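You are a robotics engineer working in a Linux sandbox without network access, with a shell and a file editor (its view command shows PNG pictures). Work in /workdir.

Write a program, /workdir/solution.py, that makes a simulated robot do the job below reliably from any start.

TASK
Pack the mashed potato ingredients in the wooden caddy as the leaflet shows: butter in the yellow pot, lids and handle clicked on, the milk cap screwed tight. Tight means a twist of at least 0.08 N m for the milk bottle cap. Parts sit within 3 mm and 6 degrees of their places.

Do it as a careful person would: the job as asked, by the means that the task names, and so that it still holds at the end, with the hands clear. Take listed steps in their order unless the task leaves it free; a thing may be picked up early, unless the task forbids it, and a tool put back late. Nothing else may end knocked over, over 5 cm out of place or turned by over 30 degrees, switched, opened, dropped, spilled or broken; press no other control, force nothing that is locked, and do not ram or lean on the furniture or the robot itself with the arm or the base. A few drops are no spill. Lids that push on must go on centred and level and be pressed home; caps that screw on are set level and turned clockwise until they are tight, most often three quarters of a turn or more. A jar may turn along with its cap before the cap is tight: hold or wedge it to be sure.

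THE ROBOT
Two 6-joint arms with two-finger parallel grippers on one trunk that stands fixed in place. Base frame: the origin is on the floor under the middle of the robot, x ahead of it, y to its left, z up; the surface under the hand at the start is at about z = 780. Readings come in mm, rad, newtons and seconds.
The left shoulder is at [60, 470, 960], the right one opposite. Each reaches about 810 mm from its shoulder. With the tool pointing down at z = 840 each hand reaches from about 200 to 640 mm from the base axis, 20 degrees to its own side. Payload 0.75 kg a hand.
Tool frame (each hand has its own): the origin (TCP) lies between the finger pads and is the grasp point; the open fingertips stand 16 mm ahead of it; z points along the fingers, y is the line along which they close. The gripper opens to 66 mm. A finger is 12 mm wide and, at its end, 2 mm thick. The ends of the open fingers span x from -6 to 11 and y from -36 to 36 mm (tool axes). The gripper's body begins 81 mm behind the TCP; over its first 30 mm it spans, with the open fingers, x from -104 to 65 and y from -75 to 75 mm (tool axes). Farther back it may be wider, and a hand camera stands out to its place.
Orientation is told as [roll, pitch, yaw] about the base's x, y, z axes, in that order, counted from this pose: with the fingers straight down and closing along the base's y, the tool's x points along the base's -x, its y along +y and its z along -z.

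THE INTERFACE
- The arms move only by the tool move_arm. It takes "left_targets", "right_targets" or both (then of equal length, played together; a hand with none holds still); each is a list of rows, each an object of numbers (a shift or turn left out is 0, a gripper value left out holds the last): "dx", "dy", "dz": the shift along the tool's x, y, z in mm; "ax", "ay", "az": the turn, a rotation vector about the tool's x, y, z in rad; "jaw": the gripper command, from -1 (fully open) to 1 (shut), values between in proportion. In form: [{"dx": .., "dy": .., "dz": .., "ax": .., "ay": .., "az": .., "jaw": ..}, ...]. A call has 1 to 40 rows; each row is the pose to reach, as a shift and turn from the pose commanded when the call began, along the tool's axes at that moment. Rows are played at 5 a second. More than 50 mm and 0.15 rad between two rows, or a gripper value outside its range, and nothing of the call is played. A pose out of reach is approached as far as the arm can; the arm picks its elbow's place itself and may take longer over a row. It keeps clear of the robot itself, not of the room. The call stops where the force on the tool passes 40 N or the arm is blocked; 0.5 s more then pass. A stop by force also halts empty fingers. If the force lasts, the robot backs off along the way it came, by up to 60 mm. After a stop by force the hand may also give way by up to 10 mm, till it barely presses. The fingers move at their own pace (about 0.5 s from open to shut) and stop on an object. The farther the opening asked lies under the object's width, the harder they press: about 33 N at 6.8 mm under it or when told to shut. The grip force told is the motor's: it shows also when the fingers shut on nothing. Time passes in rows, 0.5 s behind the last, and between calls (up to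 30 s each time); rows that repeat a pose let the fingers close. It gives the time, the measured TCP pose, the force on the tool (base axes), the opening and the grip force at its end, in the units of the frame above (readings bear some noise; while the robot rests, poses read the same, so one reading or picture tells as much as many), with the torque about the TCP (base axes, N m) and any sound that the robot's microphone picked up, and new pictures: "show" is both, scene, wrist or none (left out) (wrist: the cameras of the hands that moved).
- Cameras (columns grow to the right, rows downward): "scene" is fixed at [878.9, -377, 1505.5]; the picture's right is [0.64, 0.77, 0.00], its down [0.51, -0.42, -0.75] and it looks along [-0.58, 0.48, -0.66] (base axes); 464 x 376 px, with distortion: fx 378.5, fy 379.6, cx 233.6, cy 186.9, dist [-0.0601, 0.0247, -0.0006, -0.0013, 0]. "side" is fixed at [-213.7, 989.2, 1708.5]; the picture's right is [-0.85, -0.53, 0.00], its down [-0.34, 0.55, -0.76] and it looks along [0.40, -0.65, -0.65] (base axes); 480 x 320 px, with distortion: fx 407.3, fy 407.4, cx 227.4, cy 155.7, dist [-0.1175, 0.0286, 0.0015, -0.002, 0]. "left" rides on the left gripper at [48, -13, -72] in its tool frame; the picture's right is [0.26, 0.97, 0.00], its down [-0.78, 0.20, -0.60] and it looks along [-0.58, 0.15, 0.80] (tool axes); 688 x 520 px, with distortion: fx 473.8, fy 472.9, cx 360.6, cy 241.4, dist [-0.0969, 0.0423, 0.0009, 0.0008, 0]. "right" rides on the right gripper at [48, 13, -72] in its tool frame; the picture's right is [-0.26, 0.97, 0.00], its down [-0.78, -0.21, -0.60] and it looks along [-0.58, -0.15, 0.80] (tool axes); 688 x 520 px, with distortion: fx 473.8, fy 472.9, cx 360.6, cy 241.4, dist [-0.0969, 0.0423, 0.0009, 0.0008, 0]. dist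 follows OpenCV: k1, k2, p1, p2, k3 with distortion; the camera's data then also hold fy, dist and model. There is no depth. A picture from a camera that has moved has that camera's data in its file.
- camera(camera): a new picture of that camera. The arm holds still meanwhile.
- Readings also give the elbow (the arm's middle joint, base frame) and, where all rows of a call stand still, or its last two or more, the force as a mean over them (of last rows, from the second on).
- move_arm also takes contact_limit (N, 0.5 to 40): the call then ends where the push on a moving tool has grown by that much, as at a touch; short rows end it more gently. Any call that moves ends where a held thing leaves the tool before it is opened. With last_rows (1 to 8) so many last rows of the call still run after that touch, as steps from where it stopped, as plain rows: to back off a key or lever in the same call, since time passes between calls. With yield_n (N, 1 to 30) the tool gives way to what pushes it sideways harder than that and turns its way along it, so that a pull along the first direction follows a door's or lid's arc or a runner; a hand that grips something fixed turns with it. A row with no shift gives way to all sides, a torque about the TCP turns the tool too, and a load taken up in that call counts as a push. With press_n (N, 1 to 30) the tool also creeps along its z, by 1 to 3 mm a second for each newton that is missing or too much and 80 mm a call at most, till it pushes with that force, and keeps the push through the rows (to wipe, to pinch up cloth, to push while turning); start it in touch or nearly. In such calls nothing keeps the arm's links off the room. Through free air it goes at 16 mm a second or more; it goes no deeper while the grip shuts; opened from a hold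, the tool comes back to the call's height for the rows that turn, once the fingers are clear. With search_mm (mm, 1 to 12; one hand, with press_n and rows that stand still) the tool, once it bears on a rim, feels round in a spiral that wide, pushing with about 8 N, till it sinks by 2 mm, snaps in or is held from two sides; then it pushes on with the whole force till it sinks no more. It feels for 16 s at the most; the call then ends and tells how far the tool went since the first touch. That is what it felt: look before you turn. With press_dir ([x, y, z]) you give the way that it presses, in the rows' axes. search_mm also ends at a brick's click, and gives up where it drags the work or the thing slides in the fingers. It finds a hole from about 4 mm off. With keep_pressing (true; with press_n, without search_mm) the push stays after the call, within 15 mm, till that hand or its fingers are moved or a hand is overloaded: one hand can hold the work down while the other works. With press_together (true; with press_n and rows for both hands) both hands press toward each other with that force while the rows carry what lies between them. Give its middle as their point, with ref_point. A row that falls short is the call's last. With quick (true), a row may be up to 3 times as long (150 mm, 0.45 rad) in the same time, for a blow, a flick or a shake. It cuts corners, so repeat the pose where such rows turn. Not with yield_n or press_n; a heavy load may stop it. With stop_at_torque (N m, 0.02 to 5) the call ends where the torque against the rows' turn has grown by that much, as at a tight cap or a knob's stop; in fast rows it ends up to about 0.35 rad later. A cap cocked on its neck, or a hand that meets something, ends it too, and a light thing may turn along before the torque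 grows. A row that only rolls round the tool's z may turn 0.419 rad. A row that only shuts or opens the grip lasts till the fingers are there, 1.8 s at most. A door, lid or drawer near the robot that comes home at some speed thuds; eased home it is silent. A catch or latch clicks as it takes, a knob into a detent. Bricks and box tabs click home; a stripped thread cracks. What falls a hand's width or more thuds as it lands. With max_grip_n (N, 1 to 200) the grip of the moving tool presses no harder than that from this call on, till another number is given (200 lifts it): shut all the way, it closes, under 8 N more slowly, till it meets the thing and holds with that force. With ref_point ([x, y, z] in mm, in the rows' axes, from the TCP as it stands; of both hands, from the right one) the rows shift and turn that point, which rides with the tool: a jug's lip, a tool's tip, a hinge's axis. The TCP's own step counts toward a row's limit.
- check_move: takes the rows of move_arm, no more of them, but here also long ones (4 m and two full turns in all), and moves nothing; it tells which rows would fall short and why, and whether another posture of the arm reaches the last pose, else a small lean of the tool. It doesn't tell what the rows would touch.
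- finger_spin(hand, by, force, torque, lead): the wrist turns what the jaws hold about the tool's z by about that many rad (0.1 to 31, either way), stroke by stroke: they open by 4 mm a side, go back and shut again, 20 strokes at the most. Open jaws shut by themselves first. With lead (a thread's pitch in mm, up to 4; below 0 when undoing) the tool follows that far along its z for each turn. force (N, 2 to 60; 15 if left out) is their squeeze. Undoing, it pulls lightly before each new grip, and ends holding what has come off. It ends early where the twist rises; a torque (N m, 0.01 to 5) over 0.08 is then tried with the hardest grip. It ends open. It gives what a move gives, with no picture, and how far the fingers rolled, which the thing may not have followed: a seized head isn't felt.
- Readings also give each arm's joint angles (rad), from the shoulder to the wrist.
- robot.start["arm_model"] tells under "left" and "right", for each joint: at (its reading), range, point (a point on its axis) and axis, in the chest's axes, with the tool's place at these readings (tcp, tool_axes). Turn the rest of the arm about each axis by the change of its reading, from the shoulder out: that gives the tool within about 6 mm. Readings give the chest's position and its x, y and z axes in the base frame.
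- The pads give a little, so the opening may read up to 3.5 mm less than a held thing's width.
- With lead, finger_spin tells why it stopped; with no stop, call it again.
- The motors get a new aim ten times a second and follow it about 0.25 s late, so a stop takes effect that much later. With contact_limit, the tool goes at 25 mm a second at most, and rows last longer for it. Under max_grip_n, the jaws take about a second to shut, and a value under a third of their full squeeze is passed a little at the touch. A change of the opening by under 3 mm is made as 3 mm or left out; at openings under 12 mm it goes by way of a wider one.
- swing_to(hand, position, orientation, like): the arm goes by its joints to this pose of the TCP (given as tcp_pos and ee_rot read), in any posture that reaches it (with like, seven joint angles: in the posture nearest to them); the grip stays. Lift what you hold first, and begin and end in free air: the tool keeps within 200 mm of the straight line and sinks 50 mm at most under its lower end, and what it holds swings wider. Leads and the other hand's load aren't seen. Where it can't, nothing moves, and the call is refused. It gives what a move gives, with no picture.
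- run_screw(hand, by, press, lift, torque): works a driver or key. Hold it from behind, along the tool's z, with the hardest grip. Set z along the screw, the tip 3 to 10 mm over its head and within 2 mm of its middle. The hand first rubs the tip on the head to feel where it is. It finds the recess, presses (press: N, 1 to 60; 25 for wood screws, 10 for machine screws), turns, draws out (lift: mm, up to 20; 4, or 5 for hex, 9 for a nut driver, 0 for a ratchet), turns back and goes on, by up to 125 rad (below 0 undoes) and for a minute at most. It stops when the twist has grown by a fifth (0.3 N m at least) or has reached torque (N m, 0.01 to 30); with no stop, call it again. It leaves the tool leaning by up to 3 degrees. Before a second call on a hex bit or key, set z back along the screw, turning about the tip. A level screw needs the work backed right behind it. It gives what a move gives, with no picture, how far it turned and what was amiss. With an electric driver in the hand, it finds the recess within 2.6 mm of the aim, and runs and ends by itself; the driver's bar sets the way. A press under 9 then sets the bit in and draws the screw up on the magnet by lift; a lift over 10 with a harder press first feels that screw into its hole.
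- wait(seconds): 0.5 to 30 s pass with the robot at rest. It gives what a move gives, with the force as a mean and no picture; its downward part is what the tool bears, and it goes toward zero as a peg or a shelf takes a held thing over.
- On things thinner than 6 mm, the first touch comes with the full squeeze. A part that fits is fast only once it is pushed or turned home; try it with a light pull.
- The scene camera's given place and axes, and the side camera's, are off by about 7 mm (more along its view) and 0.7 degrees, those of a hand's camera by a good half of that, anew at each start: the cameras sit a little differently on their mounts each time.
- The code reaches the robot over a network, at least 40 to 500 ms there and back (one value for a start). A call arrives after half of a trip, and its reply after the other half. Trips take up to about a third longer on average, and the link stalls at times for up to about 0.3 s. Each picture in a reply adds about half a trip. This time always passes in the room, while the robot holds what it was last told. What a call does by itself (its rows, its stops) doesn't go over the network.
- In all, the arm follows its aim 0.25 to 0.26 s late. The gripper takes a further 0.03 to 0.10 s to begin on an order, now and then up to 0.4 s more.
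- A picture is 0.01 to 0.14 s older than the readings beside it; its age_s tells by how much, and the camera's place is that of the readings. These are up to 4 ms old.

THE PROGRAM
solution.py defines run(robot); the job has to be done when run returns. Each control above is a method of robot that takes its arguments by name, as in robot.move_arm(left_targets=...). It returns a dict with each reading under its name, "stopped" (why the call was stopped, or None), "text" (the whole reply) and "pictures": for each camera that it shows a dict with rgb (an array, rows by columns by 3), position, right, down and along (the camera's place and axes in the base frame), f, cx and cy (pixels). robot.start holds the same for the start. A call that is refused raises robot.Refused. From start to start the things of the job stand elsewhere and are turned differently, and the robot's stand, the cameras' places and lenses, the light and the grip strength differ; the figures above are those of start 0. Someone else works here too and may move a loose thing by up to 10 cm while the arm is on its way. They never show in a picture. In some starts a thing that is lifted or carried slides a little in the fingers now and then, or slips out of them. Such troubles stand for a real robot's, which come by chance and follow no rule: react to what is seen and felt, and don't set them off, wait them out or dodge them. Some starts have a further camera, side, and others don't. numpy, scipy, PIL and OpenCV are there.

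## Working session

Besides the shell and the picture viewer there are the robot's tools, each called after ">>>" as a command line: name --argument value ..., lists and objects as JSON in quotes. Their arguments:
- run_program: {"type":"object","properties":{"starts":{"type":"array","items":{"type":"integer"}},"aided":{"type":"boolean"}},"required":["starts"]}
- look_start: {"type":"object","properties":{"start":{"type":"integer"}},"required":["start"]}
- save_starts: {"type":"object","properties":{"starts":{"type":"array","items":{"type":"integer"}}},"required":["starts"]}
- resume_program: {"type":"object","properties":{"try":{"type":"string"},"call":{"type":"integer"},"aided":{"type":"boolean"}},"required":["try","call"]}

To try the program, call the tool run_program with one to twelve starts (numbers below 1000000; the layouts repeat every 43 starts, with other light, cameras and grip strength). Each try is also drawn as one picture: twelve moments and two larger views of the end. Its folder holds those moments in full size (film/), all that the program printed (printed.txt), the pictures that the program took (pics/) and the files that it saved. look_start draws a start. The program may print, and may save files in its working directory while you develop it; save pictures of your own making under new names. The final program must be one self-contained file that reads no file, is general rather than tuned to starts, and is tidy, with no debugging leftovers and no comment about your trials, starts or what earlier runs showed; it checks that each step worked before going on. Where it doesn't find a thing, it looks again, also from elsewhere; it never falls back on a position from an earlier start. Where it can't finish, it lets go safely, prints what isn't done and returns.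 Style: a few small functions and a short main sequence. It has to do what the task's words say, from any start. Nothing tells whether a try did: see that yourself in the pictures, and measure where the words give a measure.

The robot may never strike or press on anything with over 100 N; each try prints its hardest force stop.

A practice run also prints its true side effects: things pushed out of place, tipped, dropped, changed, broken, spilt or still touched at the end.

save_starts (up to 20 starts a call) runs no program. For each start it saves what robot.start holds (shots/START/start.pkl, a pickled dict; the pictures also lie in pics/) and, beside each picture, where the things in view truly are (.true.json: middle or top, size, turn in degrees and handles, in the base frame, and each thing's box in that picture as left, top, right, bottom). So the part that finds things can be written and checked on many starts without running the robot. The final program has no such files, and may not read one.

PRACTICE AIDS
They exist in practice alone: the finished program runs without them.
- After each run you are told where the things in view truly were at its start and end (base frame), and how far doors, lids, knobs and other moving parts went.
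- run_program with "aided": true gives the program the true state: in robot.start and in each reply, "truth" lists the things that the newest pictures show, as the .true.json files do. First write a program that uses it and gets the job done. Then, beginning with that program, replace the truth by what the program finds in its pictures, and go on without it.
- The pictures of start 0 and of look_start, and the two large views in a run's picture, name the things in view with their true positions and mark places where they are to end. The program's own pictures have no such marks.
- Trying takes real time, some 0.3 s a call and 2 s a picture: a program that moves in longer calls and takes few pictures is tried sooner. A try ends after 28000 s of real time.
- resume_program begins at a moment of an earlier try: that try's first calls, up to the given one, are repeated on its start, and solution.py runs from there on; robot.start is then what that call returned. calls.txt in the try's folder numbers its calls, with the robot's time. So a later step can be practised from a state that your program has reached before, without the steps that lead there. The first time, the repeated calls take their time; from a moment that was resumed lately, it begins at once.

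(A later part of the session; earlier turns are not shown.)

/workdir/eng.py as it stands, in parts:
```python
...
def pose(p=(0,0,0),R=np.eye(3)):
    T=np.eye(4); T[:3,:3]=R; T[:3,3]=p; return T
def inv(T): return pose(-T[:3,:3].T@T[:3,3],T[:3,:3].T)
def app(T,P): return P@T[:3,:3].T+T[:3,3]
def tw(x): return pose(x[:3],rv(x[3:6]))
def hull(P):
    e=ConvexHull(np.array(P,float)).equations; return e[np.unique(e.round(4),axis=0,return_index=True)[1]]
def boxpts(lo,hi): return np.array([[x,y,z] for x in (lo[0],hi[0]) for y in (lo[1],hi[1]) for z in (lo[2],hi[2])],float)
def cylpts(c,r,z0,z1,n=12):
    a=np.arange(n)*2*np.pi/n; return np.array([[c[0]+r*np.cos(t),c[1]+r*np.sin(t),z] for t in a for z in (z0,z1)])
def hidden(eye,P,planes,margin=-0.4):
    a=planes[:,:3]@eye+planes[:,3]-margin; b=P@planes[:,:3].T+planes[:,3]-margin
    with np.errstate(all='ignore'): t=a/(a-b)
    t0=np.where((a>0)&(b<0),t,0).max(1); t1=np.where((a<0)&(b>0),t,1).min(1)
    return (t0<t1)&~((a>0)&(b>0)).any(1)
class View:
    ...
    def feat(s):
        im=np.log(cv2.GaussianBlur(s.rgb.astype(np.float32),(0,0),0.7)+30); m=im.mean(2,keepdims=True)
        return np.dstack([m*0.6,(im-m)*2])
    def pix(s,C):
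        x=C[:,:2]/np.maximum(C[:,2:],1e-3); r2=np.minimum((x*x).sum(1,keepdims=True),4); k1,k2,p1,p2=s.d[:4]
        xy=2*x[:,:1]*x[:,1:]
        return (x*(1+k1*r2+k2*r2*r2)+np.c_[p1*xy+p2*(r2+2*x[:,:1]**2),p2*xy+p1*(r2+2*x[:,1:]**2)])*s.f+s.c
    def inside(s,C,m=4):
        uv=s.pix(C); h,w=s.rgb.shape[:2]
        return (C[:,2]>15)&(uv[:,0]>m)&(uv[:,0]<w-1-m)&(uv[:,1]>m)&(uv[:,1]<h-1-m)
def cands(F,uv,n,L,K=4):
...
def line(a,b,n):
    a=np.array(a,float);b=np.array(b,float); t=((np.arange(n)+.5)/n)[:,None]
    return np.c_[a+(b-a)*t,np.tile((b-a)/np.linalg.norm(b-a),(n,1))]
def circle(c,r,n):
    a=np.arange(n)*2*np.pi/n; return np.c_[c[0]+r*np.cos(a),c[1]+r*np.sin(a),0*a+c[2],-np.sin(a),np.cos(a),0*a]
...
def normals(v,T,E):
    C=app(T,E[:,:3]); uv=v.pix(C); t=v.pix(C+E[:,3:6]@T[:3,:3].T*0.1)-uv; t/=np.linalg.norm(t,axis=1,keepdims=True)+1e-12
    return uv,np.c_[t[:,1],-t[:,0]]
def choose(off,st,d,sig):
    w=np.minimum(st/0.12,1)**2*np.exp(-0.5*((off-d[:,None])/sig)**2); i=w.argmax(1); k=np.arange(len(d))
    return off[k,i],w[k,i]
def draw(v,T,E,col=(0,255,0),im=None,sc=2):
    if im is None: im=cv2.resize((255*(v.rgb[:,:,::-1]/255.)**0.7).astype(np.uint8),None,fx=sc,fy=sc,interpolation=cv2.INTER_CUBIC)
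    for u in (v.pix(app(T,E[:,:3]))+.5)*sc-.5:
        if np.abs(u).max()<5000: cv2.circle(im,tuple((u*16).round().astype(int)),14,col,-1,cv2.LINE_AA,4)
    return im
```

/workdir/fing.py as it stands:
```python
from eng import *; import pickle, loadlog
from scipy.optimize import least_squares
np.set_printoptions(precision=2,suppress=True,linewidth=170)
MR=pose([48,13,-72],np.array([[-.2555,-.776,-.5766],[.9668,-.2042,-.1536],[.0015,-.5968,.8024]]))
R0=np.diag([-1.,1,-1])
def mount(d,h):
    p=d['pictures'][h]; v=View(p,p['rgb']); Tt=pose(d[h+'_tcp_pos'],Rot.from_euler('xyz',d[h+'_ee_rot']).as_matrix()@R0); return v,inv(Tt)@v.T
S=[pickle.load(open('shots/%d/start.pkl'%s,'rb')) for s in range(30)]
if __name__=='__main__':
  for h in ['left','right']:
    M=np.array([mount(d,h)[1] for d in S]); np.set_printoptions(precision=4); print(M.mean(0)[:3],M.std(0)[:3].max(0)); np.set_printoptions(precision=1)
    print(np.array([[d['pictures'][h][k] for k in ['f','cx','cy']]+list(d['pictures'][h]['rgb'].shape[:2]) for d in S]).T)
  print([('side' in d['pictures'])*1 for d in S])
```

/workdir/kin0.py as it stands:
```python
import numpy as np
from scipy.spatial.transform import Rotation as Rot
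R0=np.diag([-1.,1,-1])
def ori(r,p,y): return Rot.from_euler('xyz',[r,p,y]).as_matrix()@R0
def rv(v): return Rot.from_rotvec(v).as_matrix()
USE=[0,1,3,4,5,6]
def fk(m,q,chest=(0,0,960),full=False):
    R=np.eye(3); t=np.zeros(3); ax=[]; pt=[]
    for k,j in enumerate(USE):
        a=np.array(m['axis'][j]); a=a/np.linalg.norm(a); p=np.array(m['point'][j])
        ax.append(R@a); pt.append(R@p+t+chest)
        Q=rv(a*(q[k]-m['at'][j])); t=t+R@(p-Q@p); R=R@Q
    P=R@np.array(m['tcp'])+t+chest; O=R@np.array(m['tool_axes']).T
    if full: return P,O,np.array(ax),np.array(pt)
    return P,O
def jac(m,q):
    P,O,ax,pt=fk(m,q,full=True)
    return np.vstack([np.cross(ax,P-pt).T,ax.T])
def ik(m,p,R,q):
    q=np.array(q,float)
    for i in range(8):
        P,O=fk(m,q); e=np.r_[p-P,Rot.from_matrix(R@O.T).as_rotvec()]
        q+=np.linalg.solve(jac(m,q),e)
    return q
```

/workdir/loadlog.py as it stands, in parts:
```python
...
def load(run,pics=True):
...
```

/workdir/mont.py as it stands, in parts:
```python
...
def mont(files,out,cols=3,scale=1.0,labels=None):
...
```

View /workdir/v/a.png

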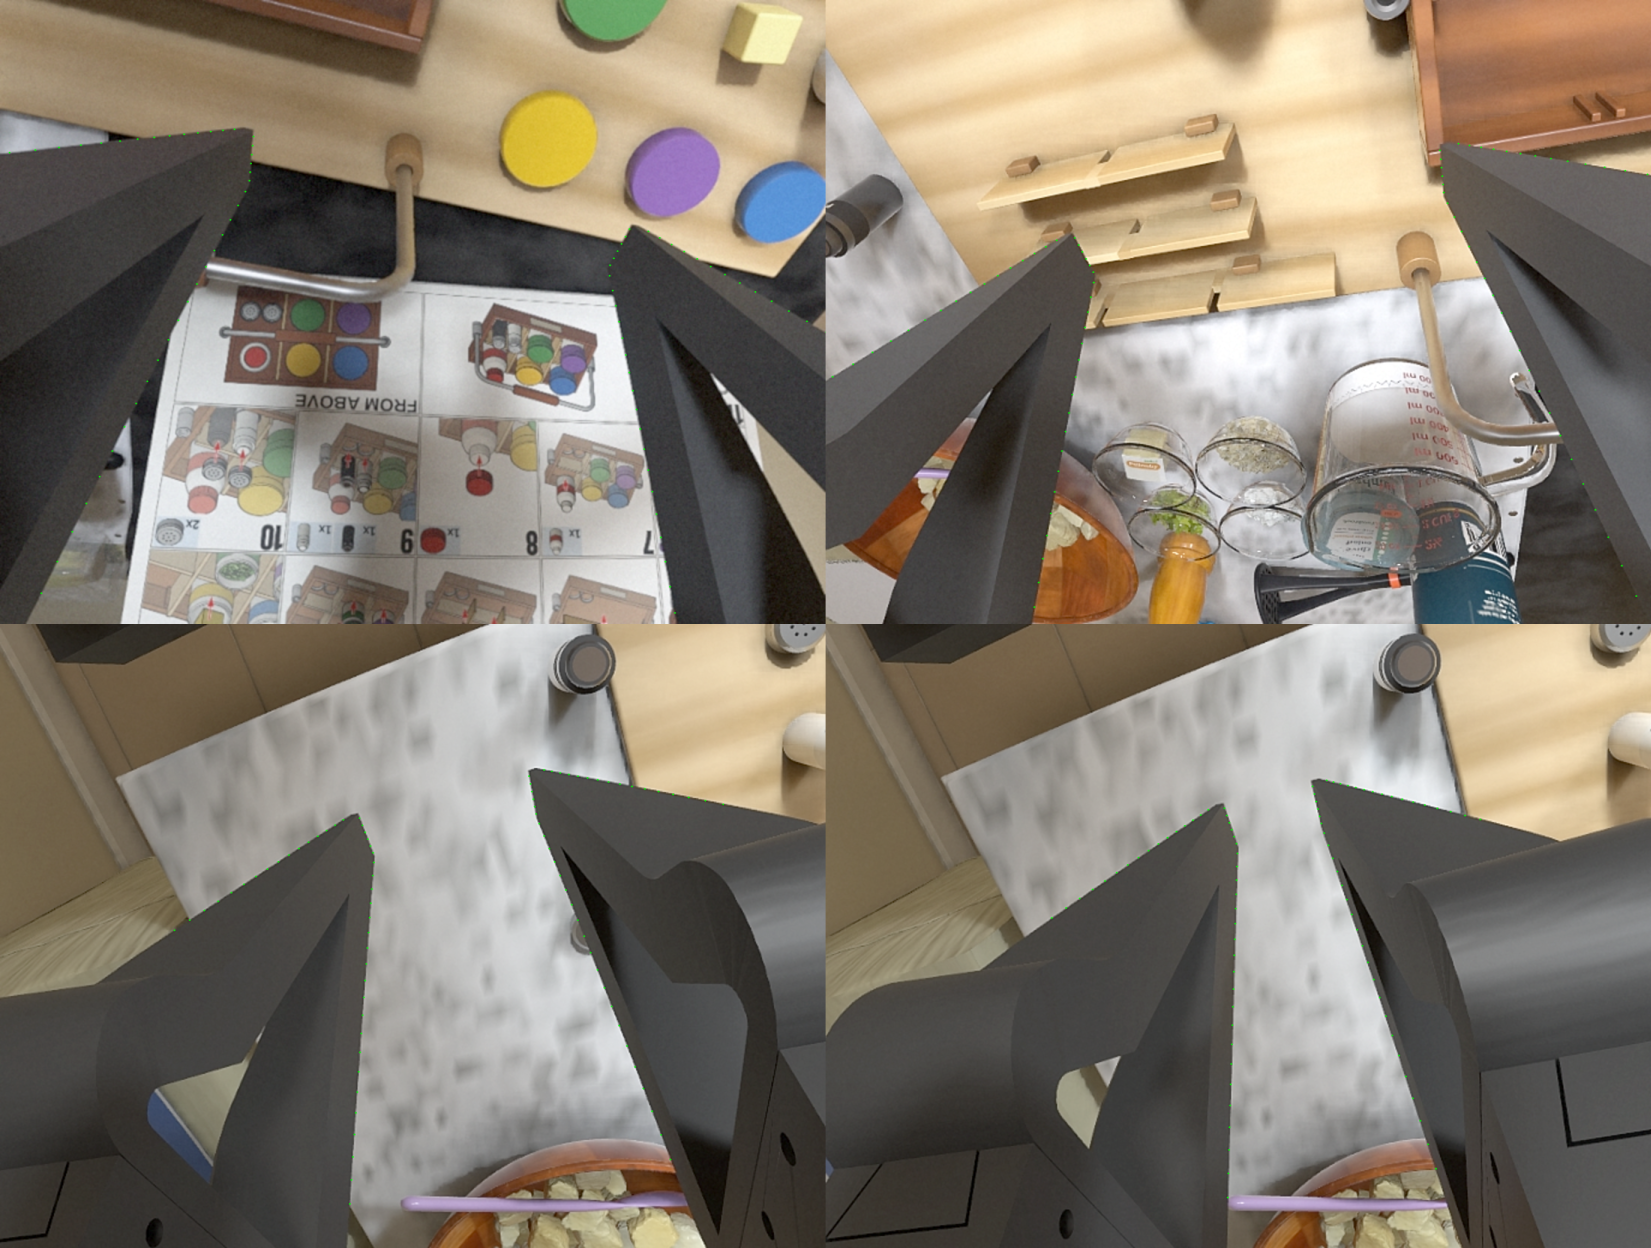

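```bash
cd /workdir; cat > cad.py <<'E'
from fing import *
from scipy.sparse import lil_matrix
ML={'left':pose([48.2,-12.8,-72.2],np.array([[.256,-.7758,-.5767],[.9667,.2056,.153],[0,-.5966,.8025]])),'right':pose([48.2,12.8,-72.2],np.array([[-.256,-.7758,-.5767],[.9667,-.2056,-.153],[0,-.5966,.8025]]))}
FX=pickle.load(open('fing.pkl','rb'))
def truemount(s,h): i=2*s+(h=='right'); return ML[h]@tw(FX[10+6*i:16+6*i])
FP=np.array([[8.5,0,16],[-1.2,0,16],[8.5,2.2,16],[-1.2,2.2,16],[-23.4,6.1,-45],[17,19.4,-25],[-30,8,-64],[21,35,-64],[-30,35,-64],[17,4,-25]])
BP=np.array([[x,y,z] for y in (4,24) for x,z in ((16,-33),(22,-40),(25,-50),(24,-62),(24,-80),(-30,-80))])
def fingerhulls(gap): return [hull((P+[0,gap/2,0])*[1,sg,1]) for P in (FP,BP) for sg in (1,-1)]
def rect(x0,x1,y0,y1,z,st=6):
    c=[(x0,y0,z),(x1,y0,z),(x1,y1,z),(x0,y1,z)]; return np.vstack([line(c[i],c[(i+1)%4],st[i%2]) for i in range(4)])
G0=dict(cx=-135,cy=280,hx=78.5,hy=116,ix=72,iy=109,top=31,floor=6,rx=-37,ry0=-57,ry1=-91,ro=17,ri=15,rz=15,sy=125,sz=31,so=8.5,si=4.5,bx0=-115,bx1=152,by0=-395,by1=410,px=125,py=125,pr=9,pz=22,lz=13,lr=28)
KEYS=list(G0)
def model(g):
    g=type('G',(),dict(zip(KEYS,g))); E={}
    E['out']=rect(-g.hx,g.hx,-g.hy,g.hy,g.top,(24,36)); E['in']=rect(-g.ix,g.ix,-g.iy,g.iy,g.top,(24,36)); E['foot']=rect(-g.hx,g.hx,-g.hy,g.hy,0,(24,36))
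    E['floor']=rect(-g.ix,g.ix,-g.iy,g.iy,g.floor,(12,18))
    E['vert']=np.vstack([line([a*g.hx,b*g.hy,0],[a*g.hx,b*g.hy,g.top],5) for a in (1,-1) for b in (1,-1)])
    E['ring']=np.vstack([circle([g.rx,y,g.rz],r,20) for y in (g.ry0,g.ry1) for r in (g.ro,g.ri)])
    E['sock']=np.vstack([circle([0,y,g.sz],g.so,16) for y in (g.sy,-g.sy)]+[circle([0,y,g.sz-2],g.si,12) for y in (g.sy,-g.sy)])
    E['board']=rect(g.bx0,g.bx1,g.by0,g.by1,0,(24,72))
    E['post']=np.vstack([circle([g.px,y,g.pz],g.pr,16) for y in (g.py,-g.py)])
    E['lids']=np.vstack([circle([a-g.cx,b-g.cy,g.lz],g.lr,28) for a,b in ((-117,485),(-27,485),(-27,570))])
    S=[boxpts([-g.hx,-g.hy,0],[-g.ix,g.hy,g.top]),boxpts([g.ix,-g.hy,0],[g.hx,g.hy,g.top]),boxpts([-g.hx,-g.hy,0],[g.hx,-g.iy,g.top]),boxpts([-g.hx,g.iy,0],[g.hx,g.hy,g.top]),boxpts([-g.hx,-g.hy,0],[g.hx,g.hy,g.floor])]
    S+=[cylpts([0,y],g.so,0,g.sz-3) for y in (g.sy,-g.sy)]
    return np.vstack(list(E.values())),S,np.concatenate([[k]*len(e) for k,e in E.items()])
def getviews(run,s):
    L=loadlog.load(run); V=[]; T={t['name']:np.array(t['centre']) for t in L[0][2]['truth']}
    for i,(n,k,o) in enumerate(L):
        if n=='move_arm':
            for h,p in o['pictures'].items():
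                if o[h+'_finger_gap']<60: continue
                v=View(p,loadlog.rgb(p)); v.F=v.feat(); v.h=h; v.o=o; v.s=s; v.org=T['long divider']*[1,1,0]+[0,0,792]; v.i=i
                v.tool=pose(o[h+'_tcp_pos'],Rot.from_euler('xyz',o[h+'_ee_rot']).as_matrix()@R0); v.M=truemount(s,h); v.T0=v.tool@v.M
                v.others=[cylpts(t['centre']-v.org,t['size'][0]/2+2,0,t['size'][2]+1) for t in L[0][2]['truth'] if t['size'][2]>50 and 'div' not in t['name']]
                V.append(v)
    return V[:72]
FH=fingerhulls(66)
def visible(v,Tc,E,H):
    Ti=inv(Tc); ok=v.inside(app(Ti,E[:,:3])); Q=app(v.M@Ti,E[:,:3])
    for h in FH: ok&=~hidden(v.M[:3,3],Q,h,0.7)
    for h in H: ok&=~hidden(Tc[:3,3],E[:,:3],h)
    return ok
if __name__=='__main__':
  g=np.array(list(G0.values()),float); V=getviews('runs/005_start2',2)+getviews('runs/005_start11',11)
  E,So,nm=model(g); H=[hull(s) for s in So]
  for v in V:
    # coarse: rotate camera about the tcp to match the caddy's outline in a red/green map
    Tc=pose(-v.org-[g[0],g[1],0])@v.T0; im=np.log(cv2.GaussianBlur(v.rgb.astype(np.float32),(0,0),2)+8); C=np.clip(im[...,0]-im[...,1],0.2,0.55)
    Ein=np.vstack([rect(-g[2]+3,g[2]-3,-g[3]+3,g[3]-3,g[6],(20,30)),rect(-60,60,-100,100,g[6],(10,15))]); Eo=rect(-g[2]-8,g[2]+8,-g[3]-8,g[3]+8,0,(20,30)); Eo=np.vstack([Eo,rect(-g[2]-5,g[2]+5,-g[3]-5,g[3]+5,g[6],(20,30))])
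    Eo=Eo[~hidden(Tc[:3,3],Eo[:,:3],hull(boxpts([-g[2]-2,-g[3]-2,-1],[g[2]+2,g[3]+2,g[6]+1])))&(np.abs(Eo[:,1])<140)]
    fm=np.zeros(C.shape,np.float32); yy,xx=np.mgrid[0:520:4,0:688:4]; 
    d=np.c_[(xx.ravel()-v.c[0])/470,(yy.ravel()-v.c[1])/470,np.ones(xx.size)]*300; Q=app(v.M,d); m=np.zeros(len(Q),bool)
    for h in FH: m|=hidden(v.M[:3,3],Q,h,1.5)
    C=np.where(cv2.resize(m.reshape(xx.shape).astype(np.uint8),(688,520))>0,0,C-0.38)
    def score(T):
        Ti=inv(T); r=0
        for X,sg in ((Ein,1),(Eo,-1)):
            c=app(Ti,X[:,:3]); u=v.pix(c[v.inside(c)]).round().astype(int); r+=sg*C[u[:,1],u[:,0]].sum()
        return r
    rng=np.random.default_rng(0); mu=np.zeros(6); sd=np.array([5,5,4,.04,.04,.04]); Tt=Tc@inv(v.M)
    for it in range(7):
        X=mu+sd*rng.normal(size=(120,6)); sc=np.array([score(Tt@tw(x)@v.M)-0.1*((x/[5,5,4,.04,.04,.04])**2).sum() for x in X]); b=X[np.argsort(-sc)[:15]]; mu=b.mean(0); sd=0.7*b.std(0)+0.3*sd
    v.Tc=Tt@tw(mu)@v.M; v.dx=mu
  for k in range(4): print(np.median([v.dx for v in V[36*k:36*k+36]],0)*[1,1,1,57,57,57],np.std([v.dx for v in V[36*k:36*k+36]],0)*[1,1,1,57,57,57])
  pickle.dump((g,[v.Tc for v in V]),open('cad0.pkl','wb'))
  from mont import mont
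  mont([draw(v,inv(v.Tc),E[visible(v,v.Tc,E,H)],sc=1) for v in [V[k] for k in (0,2,9,15,38,42)]],'v/a.png',3,1)
E
time python3 cad.py
```

```text
[-2.72  3.21  1.51 -1.17 -0.32 -2.5 ] [3.52 2.93 1.55 1.25 1.25 1.27]
[-5.63 -0.88  0.35  0.75 -1.61  4.14] [2.52 2.14 1.71 1.97 1.06 0.88]
[ 1.79  1.29  0.11  0.75  0.91 -2.87] [4.35 2.69 2.85 1.94 1.76 1.51]
[-1.18 -0.56 -0.09 -0.08 -0.93  0.95] [2.37 1.36 1.17 1.14 0.34 0.51]
real	0m33.066s
user	0m47.298s
sys	0m1.205s
```

View /workdir/v/a.png

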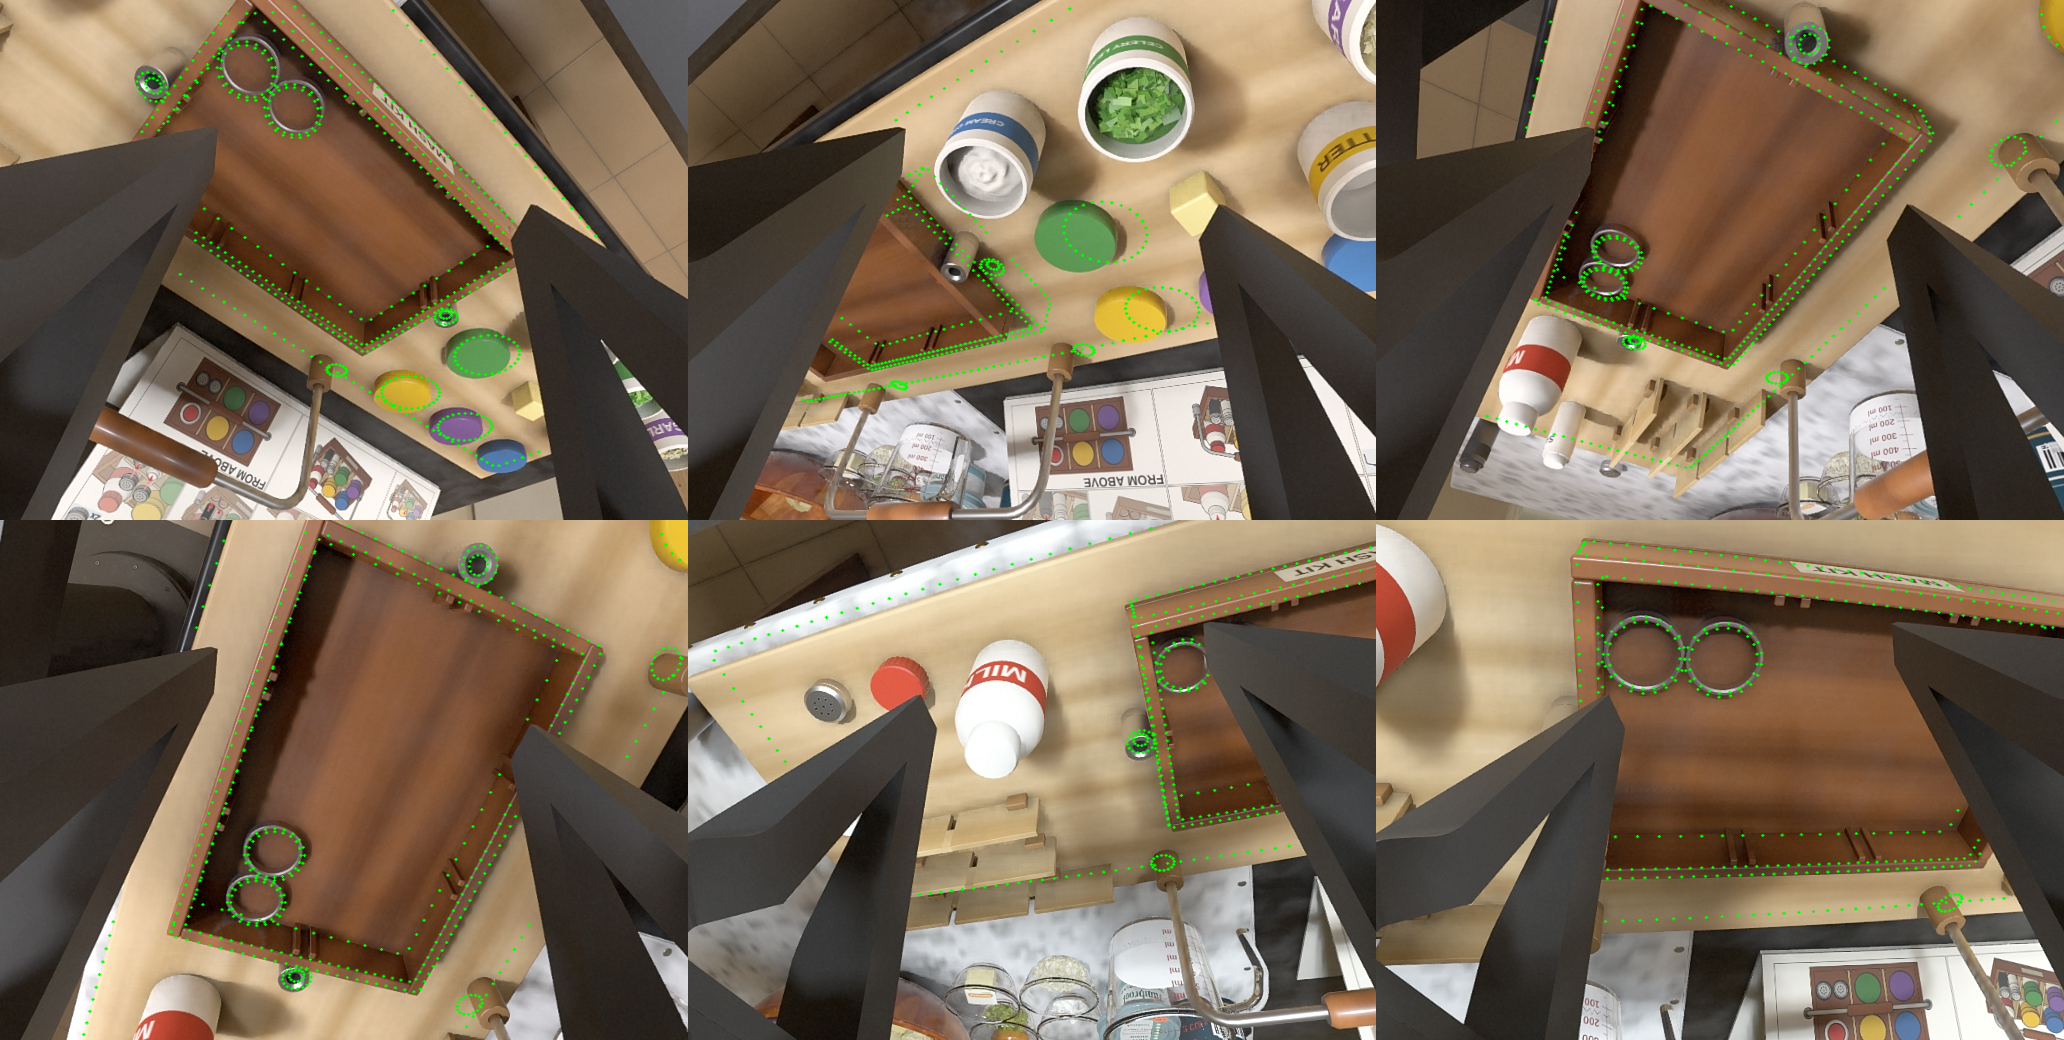

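```bash
cd /workdir; cat > ba.py <<'E'
from cad import *
import sys
def match(v,Tc,E,ok,Lw):
    uv,n=normals(v,inv(Tc),E[ok]); o,st=cands(v.F,uv,n,Lw); return uv,n,o,st
def jac(v,Tc,P,n):
    C=app(inv(Tc),P); u=v.pix(C); J3=np.stack([((v.pix(C+e*.01)-u)*n).sum(1)/.01 for e in np.eye(3)],1)
    return u,np.c_[-J3,np.cross(J3,C)],J3@Tc[:3,:3].T
def step(V,g,Lw,sig,free,skip=(),model=model):
    E,So,nm=model(g); H=[hull(s) for s in So]; dE=np.stack([(model(g+e*.1)[0][:,:3]-E[:,:3])/.1 for e in np.eye(len(g))],2)
    A=np.eye(len(g))*np.where(free,.05,1e9); b=np.zeros(len(g)); B=[]; stats={}
    for v in V:
        oth=[hull(c-[g[0],g[1],0]) for c in v.others]
        ok=visible(v,v.Tc,E,H+oth)&~np.isin(nm,skip); 
        if ok.sum()<10: B.append(None); continue
        uv,n,o,st=match(v,v.Tc,E,ok,Lw); P=E[ok,:3]; T0=pose(-v.org-[g[0],g[1],0])@v.T0
        for it in range(4):
            u,J,Jp=jac(v,v.Tc,P,n); d=((u-uv)*n).sum(1); oo,w=choose(o,st,d,sig); r=oo-d; w=w/(1+(r/(sig/2))**2)
            D=inv(v.Tc)@T0; e=np.r_[D[:3,3],Rot.from_matrix(D[:3,:3]).as_rotvec()]; W=np.diag(1/np.array([8,8,8,.06,.06,.06])**2)*sig**2
            Hh=J.T@(J*w[:,None])+W; gg=J.T@(w*r)+W@e
            if it<3: v.Tc=v.Tc@tw(np.linalg.solve(Hh,gg))
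        Jg=np.einsum('nk,nkg->ng',Jp,dE[ok]); Hi=np.linalg.inv(Hh); X=Jg.T@(J*w[:,None])
        A+=Jg.T@(Jg*w[:,None])-X@Hi@X.T; b+=Jg.T@(w*r)-X@Hi@gg; B.append((Hi,X,gg)); v.q=w.mean(); v.n=w.sum(); v.H=Hh
        for k in set(nm[ok]): stats.setdefault(str(k),[]).extend(w[nm[ok]==k])
    dg=np.linalg.solve(A,b)
    for v,x in zip(V,B):
        if x: v.Tc=v.Tc@tw(x[0]@(x[2]-x[1].T@dg))
    return g+dg,{k:round(float(np.mean(s)),2) for k,s in stats.items()}
if __name__=='__main__':
  V=getviews('runs/005_start2',2)+getviews('runs/005_start11',11); g,T=pickle.load(open('cad0.pkl','rb'))
  for v,t in zip(V,T): v.Tc=t
  for k,x in dict(bx0=-108,bx1=172,px=138,by0=-405).items(): g[KEYS.index(k)]=x
  free=np.array([k not in ('lz',) for k in KEYS])
  for Lw,sig in [(25,16),(20,12),(14,8),(14,6),(10,5),(10,4),(8,3),(6,2),(5,1.5),(4,1.2),(4,1),(4,1)]:
    g,st=step(V,g,Lw,sig,free,skip=('floor','in','foot') if sig>4 else ('floor',) if sig>1.5 else ())
    print(sig,np.percentile([v.q for v in V],[5,25,50]))
  print({k:round(float(x),2) for k,x in zip(KEYS,g)},st)
  pickle.dump((g,[v.Tc for v in V]),open('cad1.pkl','wb'))
  from mont import mont
  E,So,nm=model(g); H=[hull(s) for s in So]
  mont([draw(v,inv(v.Tc),E[visible(v,v.Tc,E,H)],sc=1) for v in [V[k] for k in (0,2,9,15,38,42)]],'v/a.png',3,1)
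E
time python3 ba.py
```

```text
16 [0.57 0.74 0.84]
12 [0.57 0.8  0.88]
8 [0.51 0.79 0.85]
6 [0.47 0.79 0.84]
5 [0.45 0.78 0.83]
4 [0.41 0.73 0.78]
3 [0.37 0.71 0.77]
2 [0.31 0.63 0.69]
1.5 [0.27 0.53 0.61]
1.2 [0.25 0.49 0.57]
1 [0.24 0.45 0.53]
1 [0.24 0.45 0.54]
{'cx': -140.93, 'cy': 280.4, 'hx': 79.35, 'hy': 116.57, 'ix': 71.47, 'iy': 108.83, 'top': 33.18, 'floor': 7.05, 'rx': -36.82, 'ry0': -56.96, 'ry1': -91.14, 'ro': 15.97, 'ri': 15.94, 'rz': 15.47, 'sy': 125.73, 'sz': 33.63, 'so': 9.5, 'si': 4.34, 'bx0': -115.36, 'bx1': 174.4, 'by0': -420.48, 'by1': 422.07, 'px': 145.25, 'py': 125.86, 'pr': 11.14, 'pz': 27.46, 'lz': 13.0, 'lr': 27.86} {'sock': 0.45, 'post': 0.39, 'lids': 0.38, 'ring': 0.41, 'board': 0.53, 'floor': 0.36, 'out': 0.63, 'in': 0.62, 'foot': 0.51, 'vert': 0.4}
real	0m23.167s
user	0m22.383s
sys	0m0.946s
```

View /workdir/v/a.png

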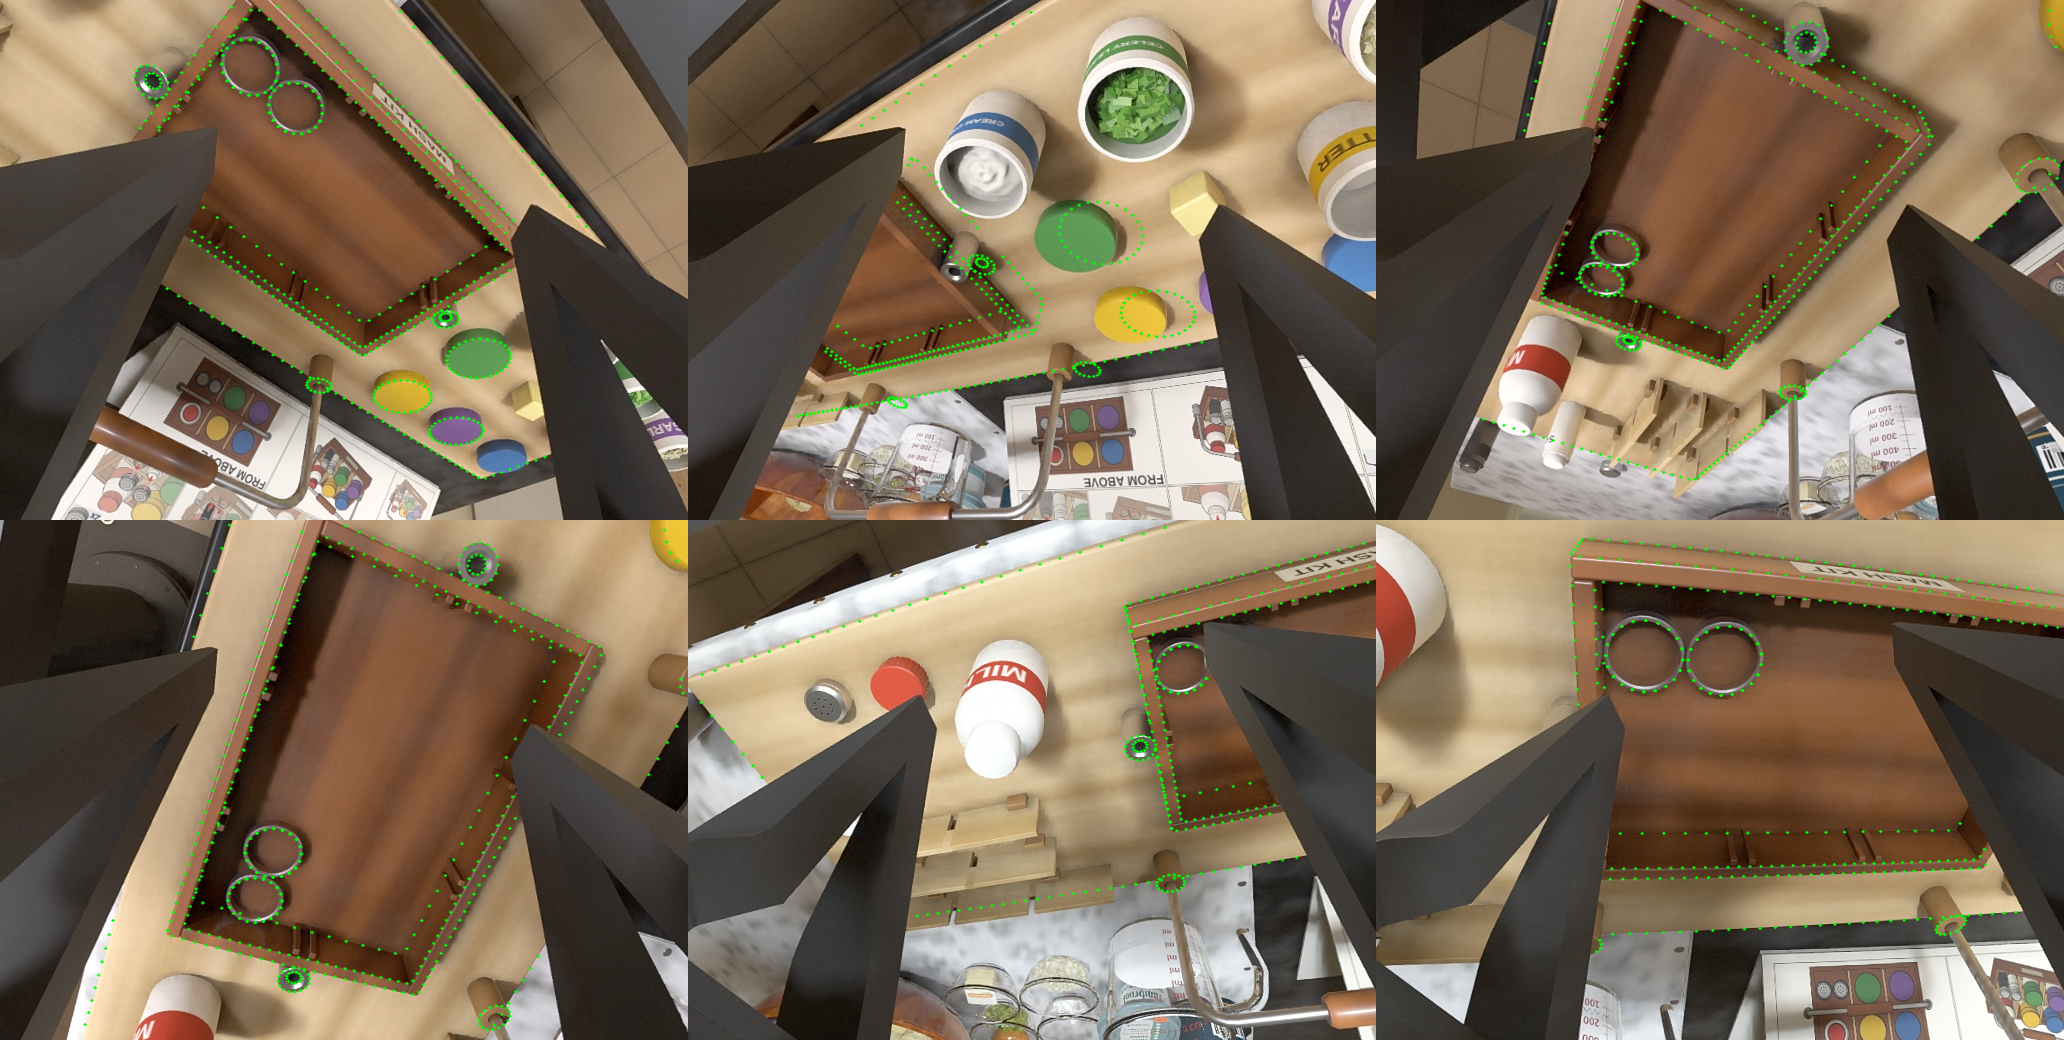

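```bash
cd /workdir; cat > kerr.py <<'E'
from ba import *
import kin0
V=getviews('runs/005_start2',2)+getviews('runs/005_start11',11); g,T=pickle.load(open(sys.argv[1],'rb'))
for v,t in zip(V,T): v.Tc=t
step(V,g,4,1,np.zeros(len(g),bool))
D=[]
for k in range(4):
    print('--',k); rows=[]
    for v in V[36*k:36*k+36]:
        m=S[v.s]['arm_model'][v.h]; q=np.array(v.o[v.h+'_joint angles'])[kin0.USE]
        q=kin0.ik(m,v.tool[:3,3],v.tool[:3,:3],q)
        Tt=pose(v.org+[g[0],g[1],0])@v.Tc@inv(v.M); qt=kin0.ik(m,Tt[:3,3],Tt[:3,:3],q)
        D.append(dict(k=k,s=v.s,h=v.h,q=q,Tt=Tt,tool=v.tool,H=v.H,M=v.M,qual=v.q,n=v.n,o=v.o,i=v.i))
        if v.q>.42 and v.n>90: rows.append(np.r_[np.degrees(q),np.degrees(qt-q),Tt[:3,3]-v.tool[:3,3]])
    rows=np.array(rows); np.set_printoptions(precision=1)
    if k in (1,): print(rows[np.argsort(rows[:,3])])
    np.set_printoptions(precision=2); print(len(rows),rows.mean(0)[6:],rows.std(0)[6:])
pickle.dump(D,open('kerr.pkl','wb'))
E
python3 kerr.py cad1.pkl
```

```text
-- 0
30 [-0.22  0.6  -0.91 -1.08  1.41  2.84  3.36  3.69  0.84] [0.2  0.25 0.38 0.14 0.37 0.22 1.25 0.66 1.1 ]
-- 1
[[ 61.3  46.4  42.2 -15.5 103.5 -34.    1.   -0.9   2.4  -0.8  -3.4   6.5  -2.4   7.1  -4.1]
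 [ 77.9  29.4  71.   -8.5  64.   65.3   1.1   0.2   0.5  -1.5  -2.4   6.6  -5.2   7.6  -1.8]
 [ 61.   18.6  84.5  -7.5  73.1 -22.6   1.   -0.3   1.1  -0.9  -2.8   6.3  -2.5   7.1  -2.1]
 [ 62.2  35.6  60.4  -4.6  88.2  -1.    1.   -0.6   1.6  -0.9  -3.2   6.3  -2.4   7.   -3.3]
 [ 51.2  28.3  57.2  -4.  102.2 -50.7   1.   -1.    2.1  -0.7  -3.3   6.2  -1.8   6.4  -2.8]
 [ 62.4  31.6  65.3  -3.9  84.1 -24.5   1.   -0.4   1.4  -1.   -3.1   6.2  -2.4   7.1  -3.2]
 [ 75.6  26.   66.6  -3.8  83.1  46.7   1.2   0.1   0.6  -1.2  -2.6   6.4  -4.6   8.5  -3.1]
 [ 46.3   0.2 110.2  -3.2  61.5 -23.7   1.   -0.9   1.2  -1.   -2.4   6.4  -1.3   4.3   0.9]
 [ 58.1  16.6  91.7  -2.3  56.8 -22.9   1.   -0.4   1.1  -1.1  -2.8   6.4  -2.2   6.3  -0.4]
 [ 46.2  12.3  96.   -1.3  68.1 -45.3   0.8  -0.7   1.2  -0.8  -2.7   6.   -0.3   4.9  -0.4]
 [ 63.8  -8.6 117.   -1.2  58.4  37.9   1.3  -0.4   0.7  -1.3  -2.3   6.5  -1.8   5.6   0.7]
 [ 72.9  14.7  83.6  -0.8  75.5  42.4   1.3   0.1   0.4  -1.2  -2.5   6.6  -4.3   8.5  -2.3]
 [ 62.5   6.2 100.7  -0.4  65.5  39.6   1.4  -0.3   0.7  -1.4  -2.4   7.   -3.    6.9  -0.6]
 [ 66.2  25.   68.8   0.2  90.4  62.5   1.3  -0.    0.6  -1.1  -2.4   6.6  -3.6   8.4  -3. ]
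 [ 63.7  28.7  58.8   1.1  92.2  -0.2   1.1  -0.6   1.6  -0.9  -3.2   6.2  -3.    7.6  -3.2]
 [ 57.   44.2  38.    2.1 106.7 -11.7   1.   -1.2   2.7  -0.9  -3.7   6.   -2.4   7.3  -3.5]
 [ 61.7  21.4  82.8   2.3  63.2   8.5   1.1  -0.3   1.   -1.2  -2.9   6.5  -2.7   6.8  -0.9]
 [ 53.3  31.9  55.1   3.1  93.8 -49.5   0.9  -1.    2.2  -0.9  -3.4   6.   -1.8   6.4  -2.4]
 [ 61.9  21.8  80.2   3.7  71.7  28.8   1.2  -0.3   0.9  -1.3  -2.7   6.6  -2.5   7.   -1.1]
 [ 67.7  38.1  54.8   4.   80.4  41.9   1.   -0.2   1.   -1.2  -2.9   6.3  -3.2   7.8  -2.5]
 [ 63.5   5.6 100.6   4.   59.3  13.9   1.3  -0.3   0.8  -1.3  -2.7   6.7  -2.9   6.5  -0.1]
 [ 44.9  14.1  89.9   4.7  68.8 -53.6   0.8  -0.8   1.4  -0.8  -3.    6.1  -0.2   4.9  -0.5]
 [ 61.2  40.7  55.7   7.3  79.9  32.    1.   -0.5   1.6  -1.2  -3.3   6.3  -2.1   6.9  -3.1]
 [ 54.3  43.6  50.8   8.8  85.8 -25.6   0.9  -1.    2.4  -1.   -3.8   5.8  -1.5   6.1  -3.6]
 [ 49.5  31.8  66.    9.7  88.8 -25.8   0.8  -0.9   2.   -0.7  -3.6   5.9  -0.9   5.7  -3.7]
 [ 46.7  26.7  59.5  10.3 109.7  -2.1   0.9  -1.1   1.8  -0.7  -3.1   5.9  -1.5   5.7  -2.9]
 [ 45.   17.3  87.4  17.5  69.4 -40.2   0.8  -0.7   1.5  -0.7  -3.2   5.8   0.1   4.5  -1.7]
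 [ 35.2  30.4  64.5  17.8  87.3 -66.7   0.5  -1.    1.9  -0.4  -3.2   5.4   1.    3.8  -1.9]
 [ 19.7   9.7 102.8  22.   68.  -85.5   0.3  -0.8   1.3  -0.4  -2.7   5.3   2.3   0.3  -1.2]]
29 [ 0.99 -0.57  1.37 -0.98 -2.95  6.23 -2.04  6.32 -2.  ] [0.23 0.38 0.61 0.27 0.41 0.37 1.56 1.66 1.36]
-- 2
29 [-2.73  0.65 -2.55  3.87  4.96  1.44  2.54  8.78  9.77] [0.27 0.79 1.31 0.28 0.78 0.49 2.53 3.21 2.99]
-- 3
29 [ 0.16  0.06 -0.46 -0.02 -0.03  0.81  0.01  2.19  1.64] [0.24 0.42 0.67 0.19 0.5  0.37 1.17 1.3  0.99]
```

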